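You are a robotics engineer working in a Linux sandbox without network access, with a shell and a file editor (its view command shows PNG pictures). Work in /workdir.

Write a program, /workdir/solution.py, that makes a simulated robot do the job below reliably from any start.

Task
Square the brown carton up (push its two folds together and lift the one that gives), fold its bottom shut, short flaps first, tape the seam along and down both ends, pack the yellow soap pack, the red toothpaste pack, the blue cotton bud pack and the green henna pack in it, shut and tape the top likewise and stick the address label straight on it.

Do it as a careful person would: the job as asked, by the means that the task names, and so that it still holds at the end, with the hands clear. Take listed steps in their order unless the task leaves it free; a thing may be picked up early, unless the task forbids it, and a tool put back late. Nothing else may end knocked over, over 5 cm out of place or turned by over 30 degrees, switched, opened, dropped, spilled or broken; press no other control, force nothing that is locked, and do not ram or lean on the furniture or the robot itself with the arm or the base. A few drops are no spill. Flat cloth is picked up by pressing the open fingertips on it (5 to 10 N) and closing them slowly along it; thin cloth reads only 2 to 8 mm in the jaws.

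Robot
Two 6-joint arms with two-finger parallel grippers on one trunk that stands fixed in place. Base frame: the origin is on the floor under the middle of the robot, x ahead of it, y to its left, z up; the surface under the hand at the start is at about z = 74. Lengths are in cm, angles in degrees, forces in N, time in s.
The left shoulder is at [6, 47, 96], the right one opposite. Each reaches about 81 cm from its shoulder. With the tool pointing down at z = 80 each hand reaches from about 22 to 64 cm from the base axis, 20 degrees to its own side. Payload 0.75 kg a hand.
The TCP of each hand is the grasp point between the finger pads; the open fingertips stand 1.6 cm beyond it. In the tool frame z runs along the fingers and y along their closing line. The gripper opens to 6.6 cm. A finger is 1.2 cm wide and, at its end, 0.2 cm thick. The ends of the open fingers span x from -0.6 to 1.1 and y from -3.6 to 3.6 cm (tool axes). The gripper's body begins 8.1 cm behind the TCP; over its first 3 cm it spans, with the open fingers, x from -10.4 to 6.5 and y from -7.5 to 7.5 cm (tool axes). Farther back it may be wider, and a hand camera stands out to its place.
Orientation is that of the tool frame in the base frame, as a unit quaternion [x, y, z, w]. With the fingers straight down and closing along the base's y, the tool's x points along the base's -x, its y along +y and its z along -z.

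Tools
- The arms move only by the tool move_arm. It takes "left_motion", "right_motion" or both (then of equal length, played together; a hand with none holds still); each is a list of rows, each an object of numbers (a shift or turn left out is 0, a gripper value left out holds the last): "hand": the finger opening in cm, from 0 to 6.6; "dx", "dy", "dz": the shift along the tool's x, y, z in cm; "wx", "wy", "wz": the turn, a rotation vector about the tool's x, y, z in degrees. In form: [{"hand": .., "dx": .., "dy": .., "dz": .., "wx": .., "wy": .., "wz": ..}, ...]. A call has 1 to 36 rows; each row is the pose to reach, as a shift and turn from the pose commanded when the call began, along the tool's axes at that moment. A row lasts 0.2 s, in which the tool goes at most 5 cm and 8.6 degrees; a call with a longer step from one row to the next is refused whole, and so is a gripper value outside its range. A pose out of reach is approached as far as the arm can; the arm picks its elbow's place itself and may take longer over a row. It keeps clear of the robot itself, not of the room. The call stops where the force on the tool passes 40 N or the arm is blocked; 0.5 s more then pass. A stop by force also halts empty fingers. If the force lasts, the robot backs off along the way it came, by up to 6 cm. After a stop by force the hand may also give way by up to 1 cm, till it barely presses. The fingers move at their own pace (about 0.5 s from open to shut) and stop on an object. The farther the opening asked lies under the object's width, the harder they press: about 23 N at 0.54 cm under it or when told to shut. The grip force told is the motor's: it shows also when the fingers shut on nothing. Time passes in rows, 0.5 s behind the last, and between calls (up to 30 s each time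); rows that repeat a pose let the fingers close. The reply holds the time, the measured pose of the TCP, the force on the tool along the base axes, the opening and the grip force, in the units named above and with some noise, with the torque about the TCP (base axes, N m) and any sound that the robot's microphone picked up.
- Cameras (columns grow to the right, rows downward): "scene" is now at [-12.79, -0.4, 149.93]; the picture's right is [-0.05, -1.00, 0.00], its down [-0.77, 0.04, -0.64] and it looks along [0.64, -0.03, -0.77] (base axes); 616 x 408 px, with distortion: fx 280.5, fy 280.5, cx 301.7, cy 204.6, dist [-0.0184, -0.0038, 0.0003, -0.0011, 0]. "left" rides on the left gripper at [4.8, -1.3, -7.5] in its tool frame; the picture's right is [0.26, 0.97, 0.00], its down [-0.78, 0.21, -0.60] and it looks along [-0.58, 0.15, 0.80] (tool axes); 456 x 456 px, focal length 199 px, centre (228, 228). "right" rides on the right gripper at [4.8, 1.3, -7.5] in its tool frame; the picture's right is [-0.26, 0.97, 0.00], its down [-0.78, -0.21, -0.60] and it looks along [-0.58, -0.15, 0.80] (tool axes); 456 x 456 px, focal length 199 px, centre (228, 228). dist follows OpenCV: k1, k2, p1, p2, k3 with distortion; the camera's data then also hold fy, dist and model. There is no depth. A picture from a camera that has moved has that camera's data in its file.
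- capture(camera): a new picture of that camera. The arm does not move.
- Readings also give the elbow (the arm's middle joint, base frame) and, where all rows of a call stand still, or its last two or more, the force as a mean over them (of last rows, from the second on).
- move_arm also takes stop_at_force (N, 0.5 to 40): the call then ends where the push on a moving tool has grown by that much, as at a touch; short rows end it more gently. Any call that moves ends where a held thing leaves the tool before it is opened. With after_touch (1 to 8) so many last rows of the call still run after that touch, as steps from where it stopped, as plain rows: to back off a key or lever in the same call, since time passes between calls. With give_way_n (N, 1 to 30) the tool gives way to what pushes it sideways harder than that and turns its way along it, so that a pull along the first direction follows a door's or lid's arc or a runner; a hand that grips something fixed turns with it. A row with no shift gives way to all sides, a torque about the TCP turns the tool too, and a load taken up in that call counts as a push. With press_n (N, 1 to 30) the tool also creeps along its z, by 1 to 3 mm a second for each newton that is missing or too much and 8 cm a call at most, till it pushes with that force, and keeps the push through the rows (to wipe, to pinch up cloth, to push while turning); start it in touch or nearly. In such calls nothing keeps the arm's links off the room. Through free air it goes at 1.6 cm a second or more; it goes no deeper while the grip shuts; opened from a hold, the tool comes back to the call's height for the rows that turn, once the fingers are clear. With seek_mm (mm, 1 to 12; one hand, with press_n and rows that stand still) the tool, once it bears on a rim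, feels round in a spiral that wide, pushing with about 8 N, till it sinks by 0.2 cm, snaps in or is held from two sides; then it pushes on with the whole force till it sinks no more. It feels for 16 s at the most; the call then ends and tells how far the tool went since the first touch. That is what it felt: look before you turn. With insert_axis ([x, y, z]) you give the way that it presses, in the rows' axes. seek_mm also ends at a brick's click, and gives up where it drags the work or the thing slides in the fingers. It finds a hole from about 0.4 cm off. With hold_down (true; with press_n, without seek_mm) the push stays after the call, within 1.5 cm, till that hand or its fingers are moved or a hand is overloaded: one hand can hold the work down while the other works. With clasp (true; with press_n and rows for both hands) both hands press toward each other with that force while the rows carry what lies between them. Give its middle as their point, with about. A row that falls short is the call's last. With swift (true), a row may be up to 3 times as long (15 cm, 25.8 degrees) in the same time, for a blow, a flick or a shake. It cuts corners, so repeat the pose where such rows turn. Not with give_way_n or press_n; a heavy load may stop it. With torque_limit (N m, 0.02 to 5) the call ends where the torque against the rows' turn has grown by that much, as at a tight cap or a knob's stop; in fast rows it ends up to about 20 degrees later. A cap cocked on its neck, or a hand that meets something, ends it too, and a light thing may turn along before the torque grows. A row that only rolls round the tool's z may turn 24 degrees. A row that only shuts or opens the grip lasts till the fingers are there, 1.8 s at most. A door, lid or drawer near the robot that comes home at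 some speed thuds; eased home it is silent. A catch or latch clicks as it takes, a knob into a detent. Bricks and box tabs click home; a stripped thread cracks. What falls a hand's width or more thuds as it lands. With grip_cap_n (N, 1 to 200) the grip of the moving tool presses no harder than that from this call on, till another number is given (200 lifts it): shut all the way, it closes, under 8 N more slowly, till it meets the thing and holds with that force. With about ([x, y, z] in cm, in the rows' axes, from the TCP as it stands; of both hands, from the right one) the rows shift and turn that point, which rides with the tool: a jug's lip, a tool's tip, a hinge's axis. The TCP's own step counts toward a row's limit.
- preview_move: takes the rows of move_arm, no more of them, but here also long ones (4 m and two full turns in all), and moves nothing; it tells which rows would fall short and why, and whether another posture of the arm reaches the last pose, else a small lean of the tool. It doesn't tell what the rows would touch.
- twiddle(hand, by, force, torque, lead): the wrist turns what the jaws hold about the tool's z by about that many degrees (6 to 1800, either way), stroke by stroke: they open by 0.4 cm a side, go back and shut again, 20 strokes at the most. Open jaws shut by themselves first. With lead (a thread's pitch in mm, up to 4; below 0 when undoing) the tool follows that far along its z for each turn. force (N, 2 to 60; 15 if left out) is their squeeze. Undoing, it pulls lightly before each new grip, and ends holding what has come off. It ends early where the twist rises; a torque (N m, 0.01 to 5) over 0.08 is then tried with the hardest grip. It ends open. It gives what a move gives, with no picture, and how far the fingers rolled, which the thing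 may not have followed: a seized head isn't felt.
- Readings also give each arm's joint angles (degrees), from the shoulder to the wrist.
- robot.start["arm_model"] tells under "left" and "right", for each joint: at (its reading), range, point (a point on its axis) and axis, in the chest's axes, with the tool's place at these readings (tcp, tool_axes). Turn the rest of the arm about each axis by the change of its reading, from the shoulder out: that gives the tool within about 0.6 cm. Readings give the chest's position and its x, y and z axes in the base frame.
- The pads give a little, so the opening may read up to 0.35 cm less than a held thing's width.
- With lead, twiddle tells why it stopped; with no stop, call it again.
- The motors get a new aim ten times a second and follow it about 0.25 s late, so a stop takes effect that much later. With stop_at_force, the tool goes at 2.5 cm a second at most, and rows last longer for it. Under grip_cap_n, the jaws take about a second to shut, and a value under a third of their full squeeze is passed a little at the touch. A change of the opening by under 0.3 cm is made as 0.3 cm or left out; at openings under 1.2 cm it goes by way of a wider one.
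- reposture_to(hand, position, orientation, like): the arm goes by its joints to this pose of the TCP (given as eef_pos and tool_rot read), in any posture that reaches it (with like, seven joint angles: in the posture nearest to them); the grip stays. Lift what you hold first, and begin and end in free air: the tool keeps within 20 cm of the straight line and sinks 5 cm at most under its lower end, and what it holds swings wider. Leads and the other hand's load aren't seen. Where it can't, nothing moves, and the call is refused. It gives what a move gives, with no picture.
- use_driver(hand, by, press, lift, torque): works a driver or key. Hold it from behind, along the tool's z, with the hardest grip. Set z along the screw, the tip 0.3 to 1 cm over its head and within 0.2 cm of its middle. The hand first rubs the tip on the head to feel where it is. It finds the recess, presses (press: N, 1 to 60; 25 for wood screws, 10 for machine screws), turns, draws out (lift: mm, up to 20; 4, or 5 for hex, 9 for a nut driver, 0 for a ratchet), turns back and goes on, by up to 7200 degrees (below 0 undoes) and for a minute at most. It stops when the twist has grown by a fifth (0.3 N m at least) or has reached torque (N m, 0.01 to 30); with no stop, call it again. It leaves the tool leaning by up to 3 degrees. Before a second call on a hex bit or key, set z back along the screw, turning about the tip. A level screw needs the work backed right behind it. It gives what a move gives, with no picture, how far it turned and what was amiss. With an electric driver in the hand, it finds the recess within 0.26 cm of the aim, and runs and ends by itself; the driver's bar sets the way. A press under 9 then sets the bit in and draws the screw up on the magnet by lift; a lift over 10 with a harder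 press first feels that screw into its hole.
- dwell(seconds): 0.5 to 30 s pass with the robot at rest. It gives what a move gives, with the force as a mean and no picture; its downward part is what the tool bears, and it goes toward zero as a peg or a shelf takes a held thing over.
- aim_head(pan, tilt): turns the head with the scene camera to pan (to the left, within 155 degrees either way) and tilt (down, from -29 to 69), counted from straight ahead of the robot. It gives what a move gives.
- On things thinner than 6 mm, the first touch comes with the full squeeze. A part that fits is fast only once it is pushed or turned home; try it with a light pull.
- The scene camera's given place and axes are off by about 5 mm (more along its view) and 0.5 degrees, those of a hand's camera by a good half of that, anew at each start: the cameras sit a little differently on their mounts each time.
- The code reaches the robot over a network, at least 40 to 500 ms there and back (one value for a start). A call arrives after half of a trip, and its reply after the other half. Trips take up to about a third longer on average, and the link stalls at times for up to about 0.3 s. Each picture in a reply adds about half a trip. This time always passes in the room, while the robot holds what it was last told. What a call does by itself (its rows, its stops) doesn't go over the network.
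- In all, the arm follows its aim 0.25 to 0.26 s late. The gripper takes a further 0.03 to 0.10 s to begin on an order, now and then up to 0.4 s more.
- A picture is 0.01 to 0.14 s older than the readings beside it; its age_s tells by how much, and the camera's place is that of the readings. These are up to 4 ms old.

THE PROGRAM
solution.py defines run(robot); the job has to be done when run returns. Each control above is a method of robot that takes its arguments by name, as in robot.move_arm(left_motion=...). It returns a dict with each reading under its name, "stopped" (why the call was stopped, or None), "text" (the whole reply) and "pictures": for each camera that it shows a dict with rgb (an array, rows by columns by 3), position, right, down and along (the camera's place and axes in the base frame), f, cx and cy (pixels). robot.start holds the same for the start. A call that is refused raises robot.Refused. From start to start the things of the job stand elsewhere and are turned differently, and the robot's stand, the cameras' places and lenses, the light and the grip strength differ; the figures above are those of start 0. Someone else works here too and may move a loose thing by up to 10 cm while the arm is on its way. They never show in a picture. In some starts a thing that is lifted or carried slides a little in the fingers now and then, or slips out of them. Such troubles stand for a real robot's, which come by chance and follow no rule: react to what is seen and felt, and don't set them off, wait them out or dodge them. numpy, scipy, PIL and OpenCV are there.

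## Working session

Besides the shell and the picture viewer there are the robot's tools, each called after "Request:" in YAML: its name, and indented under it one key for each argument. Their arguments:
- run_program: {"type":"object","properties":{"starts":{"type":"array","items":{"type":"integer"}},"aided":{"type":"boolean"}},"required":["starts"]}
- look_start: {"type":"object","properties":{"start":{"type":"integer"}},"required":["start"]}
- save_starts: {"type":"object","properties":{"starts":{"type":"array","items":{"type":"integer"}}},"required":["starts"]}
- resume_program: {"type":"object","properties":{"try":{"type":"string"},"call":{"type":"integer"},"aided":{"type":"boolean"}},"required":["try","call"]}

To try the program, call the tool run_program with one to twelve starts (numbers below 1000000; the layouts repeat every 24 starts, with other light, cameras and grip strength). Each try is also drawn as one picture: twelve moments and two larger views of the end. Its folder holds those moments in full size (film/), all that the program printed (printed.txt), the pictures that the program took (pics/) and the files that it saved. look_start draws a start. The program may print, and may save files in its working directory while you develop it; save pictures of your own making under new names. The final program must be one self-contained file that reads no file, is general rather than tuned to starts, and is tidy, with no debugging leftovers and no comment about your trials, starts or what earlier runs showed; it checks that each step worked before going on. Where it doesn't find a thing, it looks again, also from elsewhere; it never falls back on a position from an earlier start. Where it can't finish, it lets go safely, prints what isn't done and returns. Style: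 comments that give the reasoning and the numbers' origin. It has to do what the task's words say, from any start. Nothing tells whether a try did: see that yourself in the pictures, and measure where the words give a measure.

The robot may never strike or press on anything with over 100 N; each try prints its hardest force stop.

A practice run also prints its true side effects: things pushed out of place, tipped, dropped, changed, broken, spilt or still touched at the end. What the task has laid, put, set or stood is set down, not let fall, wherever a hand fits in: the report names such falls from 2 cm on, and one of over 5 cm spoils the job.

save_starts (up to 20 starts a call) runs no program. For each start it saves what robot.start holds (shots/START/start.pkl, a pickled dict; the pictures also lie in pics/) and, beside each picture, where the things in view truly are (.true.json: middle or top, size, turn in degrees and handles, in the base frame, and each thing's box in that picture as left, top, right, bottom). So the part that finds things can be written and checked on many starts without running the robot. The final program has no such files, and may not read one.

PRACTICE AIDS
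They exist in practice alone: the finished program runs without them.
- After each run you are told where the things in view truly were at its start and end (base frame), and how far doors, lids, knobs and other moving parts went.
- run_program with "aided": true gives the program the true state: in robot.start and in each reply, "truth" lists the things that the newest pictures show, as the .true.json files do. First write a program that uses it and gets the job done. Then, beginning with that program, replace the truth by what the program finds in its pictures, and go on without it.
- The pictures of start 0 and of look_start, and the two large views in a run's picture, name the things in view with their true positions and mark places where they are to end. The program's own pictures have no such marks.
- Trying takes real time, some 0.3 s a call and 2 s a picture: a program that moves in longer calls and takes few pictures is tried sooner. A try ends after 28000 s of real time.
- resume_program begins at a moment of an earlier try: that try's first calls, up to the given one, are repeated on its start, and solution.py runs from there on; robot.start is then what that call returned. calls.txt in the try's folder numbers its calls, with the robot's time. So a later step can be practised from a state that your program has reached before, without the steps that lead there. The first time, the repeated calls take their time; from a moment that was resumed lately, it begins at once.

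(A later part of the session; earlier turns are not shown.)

```bash
cd /workdir && ls && wc -l src/*.py && cat mk.sh && cat src/core.py
```

```text
__pycache__
an1.py
an2.py
an3.py
an4.py
an5.py
b.sh
c1.py
dry.py
dry2.py
ds.py
ev.py
exp
fr.py
gf.py
gl.py
lay.py
lg.py
m.py
mk.sh
pics
rc.py
rs.py
runs
shots
solution.py
src
src_068
start0
t1.py
t2.py
t3.py
t4.py
t5.py
v
   296 src/core.py
    71 src/dbg.py
   139 src/dev.py
   469 src/eyes.py
   800 src/job.py
    98 src/model.py
  1873 total
#!/bin/bash
# mk.sh [see|verb] [RUN STAGE] [LAST] : builds solution.py for development
cd /workdir; M=$1
python3 - "$@" <<'P' > exp/_cfg.py
import sys,glob,pickle,os
a=sys.argv[1:]
if a[0]=='verb': print('VERB=True')
if len(a)>2 and a[1]!='-':
    r,_,st=a[1].partition('_'); d=glob.glob(f'runs/{int(r):03d}_start'+(st or '*'))[0]; L=pickle.load(open(d+'/log.pkl','rb')); base=int(open(d+'/base.txt').read()) if os.path.exists(d+'/base.txt') else 0
    k,e=next((k,e) for k,e in enumerate(L) if e.get('memo') and e['memo'][0]==int(a[2]))
    print(f"STATE={e['memo'][1]!r}\nBASE={base+k+1}\nFIRST={a[2]}"); print('resume',d,base+k+1,file=sys.stderr)
if len(a)>3: print(f'LAST={a[3]}')
P
E=src/eyes.py; [ -f $E ] || E=
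cat src/core.py src/model.py $E src/job.py src/dev.py exp/_cfg.py $EXTRA > solution.py; python3 -m py_compile solution.py
import copy
import math
from functools import partial
import numpy as np
import cv2
from scipy.spatial.transform import Rotation as Rot
from scipy.optimize import least_squares, minimize

UP = np.array([0.0, 0.0, 1.0])
SHOULDER = {"left": np.array([6.0, 47.0, 96.0]), "right": np.array([6.0, -47.0, 96.0])}
SIDE = {"left": 1.0, "right": -1.0}


def vec(*a):
    return np.array(a, float)


def unit(v):
    v = np.asarray(v, float)
    return v / np.linalg.norm(v)


def sin(deg):
    return math.sin(math.radians(deg))


def cos(deg):
    return math.cos(math.radians(deg))


def wrap(deg, period=360):
    return (deg + period / 2) % period - period / 2


def azimuth(v):
    return math.degrees(math.atan2(v[1], v[0]))


def level(v):
    return v * vec(1, 1, 0)


def turn(axis, deg):
    return rotation(unit(axis) * deg)


def rotation(degrees):
    """The matrix of a rotation vector."""
    return cv2.Rodrigues(np.radians(degrees))[0]


def heading(deg):
    return vec(math.cos(math.radians(deg)), math.sin(math.radians(deg)), 0)


def frame_zy(z, y):
    """Tool axes with the fingers along z and their closing line as near y as can be."""
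    z = unit(z)
    y = unit(np.asarray(y, float) - z * np.dot(y, z))
    return np.column_stack([np.cross(y, z), y, z])


def aim(toward, dip, roll=0.0):
    """Tool axes: fingers toward the azimuth, dip degrees under the level, closing level at roll 0
    (the hand's camera is then under the fingers)."""
    h = heading(toward)
    z = h * math.cos(math.radians(dip)) - UP * math.sin(math.radians(dip))
    return frame_zy(z, np.cross(UP, h)) @ turn([0, 0, 1], roll)


def angle_between(Ra, Rb):
    return math.degrees(Rot.from_matrix(Ra.T @ Rb).magnitude())


# Link lengths and joint ranges as in robot.start["arm_model"]; the wrist's three axes meet.
UPPER, FORE, HAND, CRANK = 30.58, 30.0, 20.0, 11.23
JOINT_LO = vec(-175, -104, 2, -175, -105, -175)
JOINT_HI = vec(175, 70, 178, 175, 126, 175)


def arm_postures(side, p, R):
    """Joint angles (wrist plain, wrist flipped) that give the pose, or the nearest one in reach, and the reach to spare in cm."""
    w = p - HAND * R[:, 2] - SHOULDER[side]
    az = math.degrees(math.atan2(w[1], w[0]))
    d = np.linalg.norm(w)
    spare = UPPER + FORE - d
    d = min(d, UPPER + FORE - 0.3)
    bend = math.degrees(math.acos(np.clip((d * d - UPPER ** 2 - FORE ** 2) / (2 * UPPER * FORE), -1, 1)))
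    lead = math.degrees(math.atan2(FORE * math.sin(math.radians(bend)), UPPER + FORE * math.cos(math.radians(bend))))
    q2 = math.degrees(math.atan2(math.hypot(w[0], w[1]), w[2])) - lead - CRANK
    q3 = bend + CRANK
    M = aim(az, q2 + q3 - 90).T @ R
    a, b, c = Rot.from_matrix(M).as_euler("ZYZ", degrees=True)
    s = -SIDE[side]
    return [vec(s * az, q2, q3, s * wrap(a + k), sign * b, s * wrap(c + k)) for k, sign in ((0, 1), (180, -1))], spare


def posture(side, p, R, near=None, margin=0.0):
    """The joint angles for a pose that lie nearest to the given ones, within the joints' ranges."""
    both, spare = arm_postures(side, p, R)
    fit = [q for q in both if (q > JOINT_LO + margin).all() and (q < JOINT_HI - margin).all()]
    if spare < margin - 4 or not fit:
        raise OutOfReach(f"the {side} hand can't reach {np.round(p)}")
    return fit[0] if near is None else min(fit, key=lambda q: np.abs(q - near).sum())


def leeway(side, poses):
    """For the wrist plain and flipped: the joint angles at the first pose, and how many degrees the
    joints keep from their stops on the way through all."""
    q = np.array([arm_postures(side, w[0], w[1])[0] for w in poses])
    q = np.unwrap(q, period=360, axis=0)
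    return [(q[0, k], np.minimum(q[:, k] - JOINT_LO, JOINT_HI - q[:, k]).min()) for k in (0, 1)]


def posture_for(side, poses, near):
    """The nearest posture at the first pose, unless the other leaves clearly more room for the rest."""
    posture(side, *poses[0][:2])
    return min(leeway(side, poses), key=lambda w: np.abs(w[0] - near).sum() + 100 * max(0, 12 - w[1]))[0]


class Trouble(Exception):
    """A step did not go as planned."""


class OutOfReach(Trouble):
    pass


class Arms:
    """Turns paths in the base frame into move_arm rows. Each joint's reading is off by a fixed offset. The
    joints are soft too: each trails its aim by its friction and sags by a slowly changing bias. Either
    makes a centimetre or more at the hand, so the rows allow for all three."""

    FRICTION = vec(0.15, 0.5, 0.45, 0.4, 0.3, 0.3)      # degrees, half the gap between coming from either side

    def __init__(self, robot):
        self.robot = robot
        self.last = robot.start
        self.offset = {side: np.zeros(6) for side in SIDE}      # true joint angles less their readings
        self.cmd = {side: self.pose(side) for side in SIDE}     # where each hand is meant to be
        self.sent = dict(self.cmd)                              # what the robot was told for that
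        self.bias = {side: np.zeros(6) for side in SIDE}
        self.drag = {side: np.zeros(6) for side in SIDE}        # the way each joint last turned, -1 to 1
        self.loaded = False
        self.heard = ""

    def call(self, control, **arguments):
        try:
            self.last = control(**arguments)
        except self.robot.Refused as refusal:
            raise Trouble(refusal) from None

    def reading(self, side):
        return vec(*self.last[side + "_eef_pos"]), Rot.from_quat(self.last[side + "_tool_rot"]).as_matrix()

    def pose(self, side):
        return arm_chain(side, self.angles(side, self.reading(side)) + self.offset[side])[:2]

    def correct(self, side, offset):
        self.cmd[side] = arm_chain(side, self.angles(side, self.cmd[side]) + offset - self.offset[side])[:2]
        self.offset[side] = offset

    def joints(self, side):
        return np.delete(vec(*self.last[side + "_joint angles"]), 2)

    def opening(self, side):
        return self.last[side + "_opening"]

    def angles(self, side, pose, near=None):
        return posture(side, *pose[:2], near=self.joints(side) if near is None else near, margin=-20)

    def lead(self, side, q0, q1):
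        """The pose to ask for, so that the joints go from q0 to q1."""
        self.drag[side] = np.clip(self.drag[side] + (q1 - q0) / 0.15, -1, 1)
        return arm_chain(side, q1 - self.offset[side] - self.bias[side] + self.FRICTION * self.drag[side])[:2]

    def trim(self, side):
        """Learns the bias from a hand that hangs free."""
        lag = self.angles(side, self.reading(side)) - self.angles(side, self.sent[side])
        self.bias[side] = np.clip(lag + self.FRICTION * self.drag[side], -4, 4)

    def play(self, paths, **options):
        """paths: {side: [(p, R, opening), ...]}, one entry a row. Returns why it stopped, or None."""
        n = max(len(path) for path in paths.values())
        paths = {side: path + path[-1:] * (n - len(path)) for side, path in paths.items()}
        done = min(n, 36)
        motions, ends = {}, {}
        for side, path in paths.items():
            p0, R0 = self.sent[side]
            q = self.angles(side, self.cmd[side])
            motions[side + "_motion"] = rows = []
            for row in path[:done]:
                q, before = self.angles(side, row, q), q
                p, R = ends[side] = self.lead(side, before, q)
                shift, swing = R0.T @ (p - p0), Rot.from_matrix(R0.T @ R).as_rotvec(degrees=True)
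                rows.append(dict(zip(("dx", "dy", "dz", "wx", "wy", "wz"), map(float, (*shift, *swing)))))
                if row[2] is not None:
                    rows[-1]["hand"] = float(row[2])
        self.call(self.robot.move_arm, **motions, **options)
        self.heard += str(self.last.get("heard", ""))
        why = self.last["stopped"] or next((key for key in self.last if "out of reach" in key), None)
        for side, path in paths.items():
            self.cmd[side], self.sent[side] = (self.pose(side), self.reading(side)) if why else (path[done - 1][:2], ends[side])
        if why and "left the tool" in why and not self.loaded:
            # Card that slides off the fingers is told as a lost load. Go on from the nearest row.
            done = 1 + min(range(done), key=lambda k: sum(
                np.linalg.norm(path[k][0] - self.cmd[side][0]) + angle_between(path[k][1], self.cmd[side][1]) / 5
                for side, path in paths.items()))
            why = self.go(step=1.5, swing=3, options=options, **{side: path[done - 1] for side, path in paths.items()})
        if why or done == n:
            return why
        return self.play({side: path[done:] for side, path in paths.items()}, **options)

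    def travel(self, then={}, **goals):
        """Through free air by the joints, so that the wrist never has to spin round a straight line.
        then: the poses that are to follow; the wrist arrives in the posture that can go through them."""
        ways = {}
        for side, (p, R, *grip) in goals.items():
            q0 = self.angles(side, self.cmd[side])
            q1 = posture_for(side, [(p, R)] + then.get(side, []), q0)
            fine = [arm_chain(side, q0 + (q1 - q0) * k)[:2] for k in np.linspace(0, 1, 21)]
            n = 20 * max(max(np.linalg.norm(a[0] - b[0]) / 3.5, angle_between(a[1], b[1]) / 7) for a, b in zip(fine, fine[1:]))
            n = max(1, math.ceil(max(n, np.abs(q1 - q0).max() / 12)))
            # The first row is short, as it also takes up the change of lead.
            ways[side] = [(q0 + (q1 - q0) * i / n, grip[0] if grip else None) for i in (0.2, *range(1, n + 1))]
        rows = lambda side, way: [(*arm_chain(side, q)[:2], grip) for q, grip in way]
        straight = lambda step: abs(step[0][4]) < 14
        while any(ways.values()):
            # Rows can't lead through a straight wrist, where two of its axes fall together.
            bent = {side: next((i for i, step in enumerate(way) if straight(step)), len(way)) for side, way in ways.items()}
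            if any(bent.values()):
                why = self.play({side: rows(side, ways[side][:n]) for side, n in bent.items() if n})
                if why:
                    return why
            for side, n in bent.items():
                way = ways[side]
                if n < len(way):
                    n = next((i for i in range(n, len(way)) if not straight(way[i]) or i > n + 5), len(way) - 1)
                    self.repost(side, way[n][0])
                ways[side] = way[n + 1:]
        for side in goals:
            self.trim(side)
        return None

    def repost(self, side, q):
        p, R = self.lead(side, self.joints(side), q)
        self.call(self.robot.reposture_to, hand=side, position=p.tolist(), like=np.insert(q, 2, 0).tolist(),
                  orientation=Rot.from_matrix(R).as_quat().tolist())
        self.cmd[side], self.sent[side] = arm_chain(side, q)[:2], (p, R)

    def go(self, step=3.0, swing=6.5, hold=0, options={}, **goals):
        """Straight moves through the waypoints (p, R[, opening]) of each hand, in step with each other."""
        goals = {side: goal if isinstance(goal, list) else [goal] for side, goal in goals.items()}
        paths = {side: [] for side in goals}
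        at = {side: self.cmd[side] for side in goals}
        for k in range(max(len(goal) for goal in goals.values())):
            leg = {side: (*goal[min(k, len(goal) - 1)], None)[:3] for side, goal in goals.items()}
            n = max(1, math.ceil(max(max(np.linalg.norm(p - at[side][0]) / step, angle_between(at[side][1], R) / swing)
                                     for side, (p, R, _) in leg.items())))
            for side, (p, R, grip) in leg.items():
                p0, R0 = at[side]
                w = Rot.from_matrix(R0.T @ R).as_rotvec(degrees=True)
                # A long first row is split, as it also takes up the change of lead.
                split = [0.2] if k == 0 and step > 1.5 else []
                paths[side] += [(p0 + (p - p0) * i / n, R0 @ rotation(w * i / n), grip)
                                for i in (*split, *range(1, n + 1))]
                at[side] = (p, R)
        return self.play({side: path + path[-1:] * hold for side, path in paths.items()}, **options)

    def wait(self, seconds):
        self.call(self.robot.dwell, seconds=seconds)

    def picture(self, camera):
        return self.robot.capture(camera=camera)["pictures"][camera]


def arm_chain(side, q):
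    """The TCP's pose at these joint angles, and each joint's (point, axis)."""
    s = -SIDE[side]
    az = s * q[0]
    h, across = heading(az), heading(az + 90)
    lean = math.radians(q[1] + CRANK)
    elbow = SHOULDER[side] + UPPER * (h * math.sin(lean) + UP * math.cos(lean))
    R3 = aim(az, q[1] + q[2] - 90)
    wrist = elbow + FORE * R3[:, 2]
    R4 = R3 @ turn([0, 0, 1], s * q[3])
    R = R4 @ turn([0, 1, 0], q[4]) @ turn([0, 0, 1], s * q[5])
    joints = [(SHOULDER[side], s * UP), (SHOULDER[side], across), (elbow, across),
              (wrist, s * R3[:, 2]), (wrist, R4[:, 1]), (wrist, s * R[:, 2])]
    return wrist + HAND * R[:, 2], R, joints


def jacobian(side, q):
    """TCP shift (cm) and turn (rad) for a radian of each joint."""
    p, _, joints = arm_chain(side, q)
    return np.array([np.r_[np.cross(a, p - o), a] for o, a in joints]).T
```

```bash
cd /workdir && cat src/model.py && cat src/dev.py
```

```text
# ---------------------------------------------------------------- the carton

TABLE = 74.0
CARD = 0.35                          # the card's thickness; the creases lie on its inner face
LENGTH, WIDTH = 22.0, 15.0           # inside
RIM_LONG, RIM_SHORT = 4.8, 4.42      # from the walls' middle to the creases of the long and short flaps
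FLAP = 7.5
LYING, INVERTED, UPRIGHT = "lying", "bottom up", "upright"


class Carton:
    """Where the carton is and how it is folded. u runs along its long walls, n to the left of that.
    corner: the angle between its walls. flaps: the upper near, far, left and right flap, in degrees
    inward from straight up. Lying, x and y are the middle of the wall on the table."""

    def __init__(self, stance, x, y, yaw, corner=90.0, flaps=(0, 0, 0, 0)):
        self.stance, self.x, self.y, self.yaw, self.corner, self.flaps = stance, x, y, yaw, corner, tuple(flaps)
        self.u, self.n = heading(yaw), heading(yaw + 90)
        if stance == LYING:
            self.rise = self.u * cos(corner) + UP * sin(corner)
            self.centre = vec(x, y, TABLE + CARD) + WIDTH / 2 * self.rise
        else:
            self.centre = vec(x, y, TABLE + RIM_LONG + (FLAP if stance == INVERTED else 0.25))
        self.top = self.centre + (RIM_LONG + CARD) * UP

    def but(self, **changes):
        fields = dict(stance=self.stance, x=self.x, y=self.y, yaw=self.yaw, corner=self.corner, flaps=self.flaps)
        return Carton(**{**fields, **changes})

    def between(self, other, k):
        return self.but(**{f: getattr(self, f) + k * (getattr(other, f) - getattr(self, f)) for f in ("x", "y", "yaw")})

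    def near(self, other, cm, degrees):
        return math.hypot(self.x - other.x, self.y - other.y) < cm and abs(self.yaw - other.yaw) < degrees

    def on_flap(self, which, angle, radius):
        """A point on the outer face of an upper flap at that angle, and the face's normal."""
        inward = (self.u, -self.u, -self.n, self.n)[which]
        half, rim = (LENGTH / 2, RIM_SHORT) if which in (NEAR, FAR) else (WIDTH / 2, RIM_LONG)
        normal = UP * sin(angle) - inward * cos(angle)
        along = UP * cos(angle) + inward * sin(angle)
        return self.centre - half * inward + rim * UP + radius * along + CARD * normal, normal

    def panels(self):
        """The middle plane of each wall and its upper and lower flap, as rows of (corner, edge, edge)."""
        if self.stance == LYING:
            across, up = self.rise, -self.n
            outward = (self.rise @ self.u * UP - self.rise[2] * self.u, UP)
        else:
            across, up = heading(self.yaw + self.corner), UP
            outward = (heading(self.yaw + self.corner + 90), self.n)
        lower = 90 if self.stance == UPRIGHT else 0
        walls = ((-LENGTH / 2 * self.u, across, WIDTH, outward[0], RIM_SHORT),
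                 (LENGTH / 2 * self.u, across, WIDTH, -outward[0], RIM_SHORT),
                 (WIDTH / 2 * across, self.u, LENGTH, outward[1], RIM_LONG),
                 (-WIDTH / 2 * across, self.u, LENGTH, -outward[1], RIM_LONG))
        rows = []
        for (middle, run, span, out, rim), upper in zip(walls, self.flaps):
            middle = self.centre + middle
            # The walls reach 0.1 cm past the creases, and the slots take 0.37 cm off each side of a flap.
            rows.append((middle - (span / 2 + 0.1) * run - rim * up + CARD / 2 * out, (span + 0.2) * run, 2 * rim * up))
            for way, angle in ((up, upper), (-up, lower)):
                corner = middle - (span / 2 - 0.37) * run + rim * way + CARD / 2 * (out * cos(angle) + way * sin(angle))
                rows.append((corner, (span - 0.74) * run, FLAP * (way * cos(angle) - out * sin(angle))))
        return np.array(rows)

    def corners(self):
        panels = self.panels()
        return panels[:, None, 0] + np.array([(0, 0), (1, 0), (1, 1), (0, 1)]) @ panels[:, 1:]


NEAR, FAR, LEFT, RIGHT = range(4)


# ---------------------------------------------------------------- the other things

BOARD = TABLE + 0.8                  # the packs and the tape gun lie on boards
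# Length, width, height and colour.
PACKS = {"soap": (8.5, 5.2, 3.2, "yellow"), "toothpaste": (13.5, 3.8, 3.2, "red"),
         "cotton buds": (8.0, 5.0, 3.6, "blue"), "henna": (10.0, 5.0, 3.4, "green")}
LABEL, FEEDER = (11.4, 7.6), 82.3    # the label's size, and its height on the feeder


def block(centre, *size):
    return np.add(centre, np.array([(a, b, c) for a in (-0.5, 0.5) for b in (-0.5, 0.5) for c in (-0.5, 0.5)]) * size)


def drum(x, y, radius, *heights):
    return np.array([(x + radius * cos(a), y + radius * sin(a), z) for z in heights for a in range(0, 360, 10)])


# The tape gun's frame, as it lies: x from the handle to the nose, y toward the roll, z up.
GUN_HALF = 2.9
ROLL, HUB = drum(3.52, 0.98, 5.27, -2.4, 2.4), drum(3.52, 0.98, 3.7, 2.4)
HANDLE = np.vstack([block((-8.6, -1.56, 0), *size) for size in ((13.4, 1.5, 1.9), (12.7, 2.2, 1.9), (12.7, 1.5, 2.6))])
ROLLER = vec(13.85, -4.75, 0)

# ======== development only
import pickle, sys, zlib
np.set_printoptions(precision=1, suppress=True, linewidth=200)
FULL={"soap":"yellow soap pack","toothpaste":"red toothpaste pack","cotton buds":"blue cotton bud pack","henna":"green henna pack"}
def fmt(b): return f"{b.stance[:3]} {b.x:.1f},{b.y:.1f} y{b.yaw:.0f} c{b.corner:.0f} f{'/'.join(f'{a:.0f}' for a in b.flaps)}"
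def true_carton(truth,expected):
    T={t['name'][13:]:t for t in truth if t['name'].startswith('brown carton')}
    th=next(((180-T[n]['now'] if n[0]=='b' else T[n]['now']) for n in ('left wall','right wall','back wall') if n in T),None)
    seen=th is not None
    if not seen: th=expected.corner if expected.stance==LYING else 90
    w=vec(cos(th),0,sin(th)); U=vec(1,0,0); V=vec(0,1,0); P=[];Q=[]
    for n,t in T.items():
        k=n.split()
        if k[-1:]!=['flap']: continue
        m={'left':-11*U,'right':11*U,'front':-7.5*w,'back':7.5*w}[k[0]]; e=(4.8 if k[0] in('front','back') else 4.42)*(1 if k[1]=='top' else -1)
        out={'left':vec(-sin(th),0,cos(th)),'right':vec(sin(th),0,-cos(th)),'front':vec(0,0,-1),'back':vec(0,0,1)}[k[0]]
        ax=np.cross(V*np.sign(e),-out); p=m+e*V+0.175*out
        P+=[p+5*ax,p-5*ax]; Q+=[vec(*t['pivot'])+5*vec(*t['axis']),vec(*t['pivot'])-5*vec(*t['axis'])]
    if '' in T and 'inside' in T:
        c=vec(*T['']['centre']); d=vec(*T['inside']['top'])-c; h=heading(T['']['yaw'])
        if len(P)>=4:
            M=Rot.align_vectors(np.array(Q)-np.mean(Q,0),np.array(P)-np.mean(P,0))[0].as_matrix(); h=h*np.sign(h@M[:,0])
        elif np.cross(h,d)[2]*0+(np.cross(UP,h)@d if d[2]<6 else -np.cross(UP,h)@d)*(1 if d[2]>0 else -1)<0: h=-h
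        m=-7.5*w-vec(0,0,.175); P+=[m,m+vec(0,-4.2,7.65)]; Q+=[c,c+d]
        if len(P)<6: P+=[m+8*U,m-8*U]; Q+=[c+8*h,c-8*h]
    if len(P)<4:
        if 'back wall' in T and 'left wall' in T and th<5:
            a,b_=vec(*T['left wall']['centre']),vec(*T['back wall']['centre']); u=unit(level(b_-a)); m=a+3.5*u
            b=Carton(LYING,m[0],m[1],azimuth(u),th); b.tilt=0; b.unseen=''; return b
        return None
    P=np.array(P);Q=np.array(Q); R=Rot.align_vectors(Q-Q.mean(0),P-P.mean(0))[0].as_matrix(); c=Q.mean(0)-R@P.mean(0)
    u,v,n=R.T
    if abs(v[2])<0.5:
        m=c-7.5*R@w; b=Carton(LYING,m[0],m[1],azimuth(u),th); b.tilt=math.degrees(math.acos(min(1,n[2]))); b.unseen='' if seen else 'c'; return b
    s=1 if wrap(azimuth(u)-expected.yaw)**2<90**2 else -1
    end='top' if v[2]>0 else 'bottom'; L=np.cross(UP,s*u)@n>0
    order=(('left','right') if s>0 else ('right','left'))+(('back','front') if L else ('front','back'))
    fl=[T[f'{o} {end} flap']['now'] if f'{o} {end} flap' in T else e for o,e in zip(order,expected.flaps)]
    a=R@w; k=(azimuth(a)-azimuth(s*u))%180
    b=Carton(UPRIGHT if v[2]>0 else INVERTED,c[0],c[1],expected.yaw+wrap(azimuth(s*u)-expected.yaw),k,fl); b.tilt=math.degrees(math.acos(min(1,abs(v[2])))); b.z=c[2]
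    b.unseen=('' if seen else 'c')+''.join(str(i) for i,o in enumerate(order) if f'{o} {end} flap' not in T)
    return b
def true_gun(g,R):
    c=vec(*g['centre']); h=vec(*g['handles'][0])
    G=Rot.align_vectors([unit(c-h),-R[:,1]],[unit([9.4,1.7,0]),[0,1,0]],weights=[100,1])[0].as_matrix()
    return c+G@ROLLER,G
def ang(r): return ' '.join(f"{''.join(w[0] for w in t['name'].split()[2:])}{t['now']:.0f}" for t in sorted(r.get('truth',[]),key=lambda t:t['name']) if 'now' in t and (abs(t['now'])>1) and t['name'].split()[2:] not in (['back','wall'],['right','wall']))
def rel(job,side):
    b=true_carton(job.arms.last['truth'],job.box); d=job.where(side)-b.centre
    return vec(d@b.u,d@b.n,d[2]-4.8),job.arms.pose(side)[0]-job.arms.cmd[side][0]
class Spy(Eyes):
    def T(s): return {t['name']:t for t in s.arms.robot.truth}
    def off(s,n,r,k=0):
        t=s.T().get(n)
        if r is None: print(f'   {n}: NONE')
        elif t and (np.linalg.norm(r[0]-t['centre'])>1.6 or abs(wrap(r[1]-t['yaw']-k,180))>s.tol or VERB): print(f"   {n[:9]} off {r[0]-t['centre']} {wrap(r[1]-t['yaw']-k,180):.0f}")
        return r
    tol=4
    def calibrate(s,shots,box):
        f=Eyes0.calibrate(s,shots,box); print(f'cal {f:.2f}',end=' '); return f
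    def carton(s,expected,*a):
        b=Eyes0.carton(s,expected,*a); t=true_carton(s.T().values(),b) if s.T() else None; o=''
        if t: 
            d=np.r_[b.x-t.x,b.y-t.y]; bad=t.stance!=b.stance or np.abs(d).max()>1.2 or abs(b.yaw-t.yaw)>2.5 or abs(b.corner-t.corner)>4 or (b.stance!=LYING and np.abs(np.minimum(b.flaps,92)-np.minimum(t.flaps,92)).max()>12) or t.tilt>2.5
            o=f' TRUE {fmt(t)} t{t.tilt:.0f}' if bad else f' {d}'
        if not QUIET or 'TRUE' in o: print('  ',fmt(b)+o)
        return b
    def still_there(s,box):
        r=Eyes0.still_there(s,box); t=true_carton(s.T().values(),box) if s.T() else None
        if t and r!=t.near(box,1.5,4): print('   still_there',r,'TRUE',fmt(t))
        return r
    def pack(s,name,near=None): s.tol=4 if near else 16; return s.off(FULL[name],Eyes0.pack(s,name,near))
    def gun(s,near=None): s.tol=3; return s.off('red tape gun',Eyes0.gun(s,near))
    def label(s,near=None): s.tol=3; return s.off('address label',Eyes0.label(s,near),90)
    def label_on(s,box):
        r=Eyes0.label_on(s,box); print('label',r and (np.round([(r[0]-box.top)@box.u,(r[0]-box.top)@box.n,r[1]-box.yaw],1))); return r
    def held_gun(s,*a):
        r=Eyes0.held_gun(s,*a)
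        if r is None: print('   gun not in hand',s.count)
        elif VERB: print('   roller',r[0],s.count)
        return r
Eyes0=Eyes; Eyes=Spy
class Log:
    def __init__(s,robot): s.r=robot; s.start=robot.start; s.Refused=robot.Refused; s.log=[]; s.job=None; s.memo=None; s.truth=[]
    def __getattr__(s,n):
        f=getattr(s.r,n)
        def g(**k):
            before=dict(s.job.arms.cmd) if s.job else None
            r=f(**k); s.truth=r.get('truth',[])
            e={a:b for a,b in r.items() if a not in('pictures','text')}
            fr=sys._getframe(1); st=[]
            while fr: st.append((fr.f_code.co_name,fr.f_lineno)); fr=fr.f_back
            e.update(bias=dict(s.job.arms.bias) if s.job else None,offset=dict(s.job.arms.offset) if s.job else None,error=getattr(s.job.eyes,'error',None) if s.job else None,white=dict(getattr(s.job.eyes,'white',{})) if s.job else None,call=n,args=k,cmd0=before,memo=s.memo,stack=st[:9]); s.memo=None
            if n=='capture':
                e['pic']=dict(r['pictures'][k['camera']]); e['cmd0']=before
                if not FAKE: e['pic']['rgb']=cv2.imencode('.png',e['pic']['rgb'])[1].tobytes()
                fr=sys._getframe(1)
                while fr:
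                    if 'expected' in fr.f_locals and fr.f_locals['expected'] is not None: b=fr.f_locals['expected']; e['expected']=(b.stance,b.x,b.y,b.yaw,b.corner,b.flaps); break
                    fr=fr.f_back
            if r.get('heard') and VERB: print(f"{BASE+len(s.log)+1}:"+''.join(w.strip()[0] for w in str(r['heard']).split(',')),end=' ')
            s.log.append(e)
            return r
        return g
QUIET=True; FAKE=False; VERB=False; BASE=0; FIRST=0; LAST=99; STATE=None
def enc(v):
    if isinstance(v,Carton): return ('C',v.stance,float(v.x),float(v.y),float(v.yaw),float(v.corner),tuple(map(float,v.flaps)))
    if isinstance(v,np.ndarray): return ('B',v.shape,zlib.compress(np.packbits(v).tobytes())) if v.dtype==bool else ('A',v.tolist())
    if isinstance(v,dict): return ('D',{k:enc(x) for k,x in v.items()})
    if isinstance(v,(tuple,list)): return ('T',[enc(x) for x in v])
    return ('V',v.item() if isinstance(v,np.generic) else v)
def dec(v):
    if v[0]=='B': return np.unpackbits(np.frombuffer(zlib.decompress(v[2]),np.uint8))[:v[1][0]*v[1][1]].reshape(v[1])>0
    return Carton(*v[1:]) if v[0]=='C' else np.array(v[1]) if v[0]=='A' else {k:dec(x) for k,x in v[1].items()} if v[0]=='D' else tuple(dec(x) for x in v[1]) if v[0]=='T' else v[1]
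def run(robot):
    L=Log(robot)
    if STATE: Eyes.__init__=lambda s,arms: setattr(s,'arms',arms)
    job=Job(L); L.job=job
    if STATE:
        S=dec(STATE); job.arms.cmd=S.pop('cmd'); job.arms.sent=dict(job.arms.cmd); job.arms.__dict__.update(S.pop('arms',{})); job.eyes.__dict__.update(S.pop('eyes')); job.__dict__.update(S); open('base.txt','w').write(str(BASE))
    try:
        for i,(name,f) in enumerate(job.steps()):
            if i<FIRST: continue
            if i>FIRST or i==0:
                if i:
                    S={k:v for k,v in job.__dict__.items() if k not in('robot','arms','eyes')}; S['cmd']=job.arms.cmd; S['arms']={k:getattr(job.arms,k) for k in('sent','bias','drag','offset')}
                    S['eyes']={k:v for k,v in job.eyes.__dict__.items() if k not in ('arms','latest')}
                    L.memo=(i,enc(S)); job.arms.last=L.dwell(seconds=0.5)
            if i>LAST: break
            if STATE and i==FIRST: job.look()
            print(f"#{i}@{BASE+len(L.log)}",end=' ')
            f()
        print('DONE')
    except Trouble as t: print('FAILED',str(t)[:200])
    except Exception as t:
        import traceback; print(''.join(traceback.format_tb(t.__traceback__)[-2:]),repr(t)[:300])
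    finally:
        if not FAKE: pickle.dump(L.log,open('log.pkl','wb'))
```

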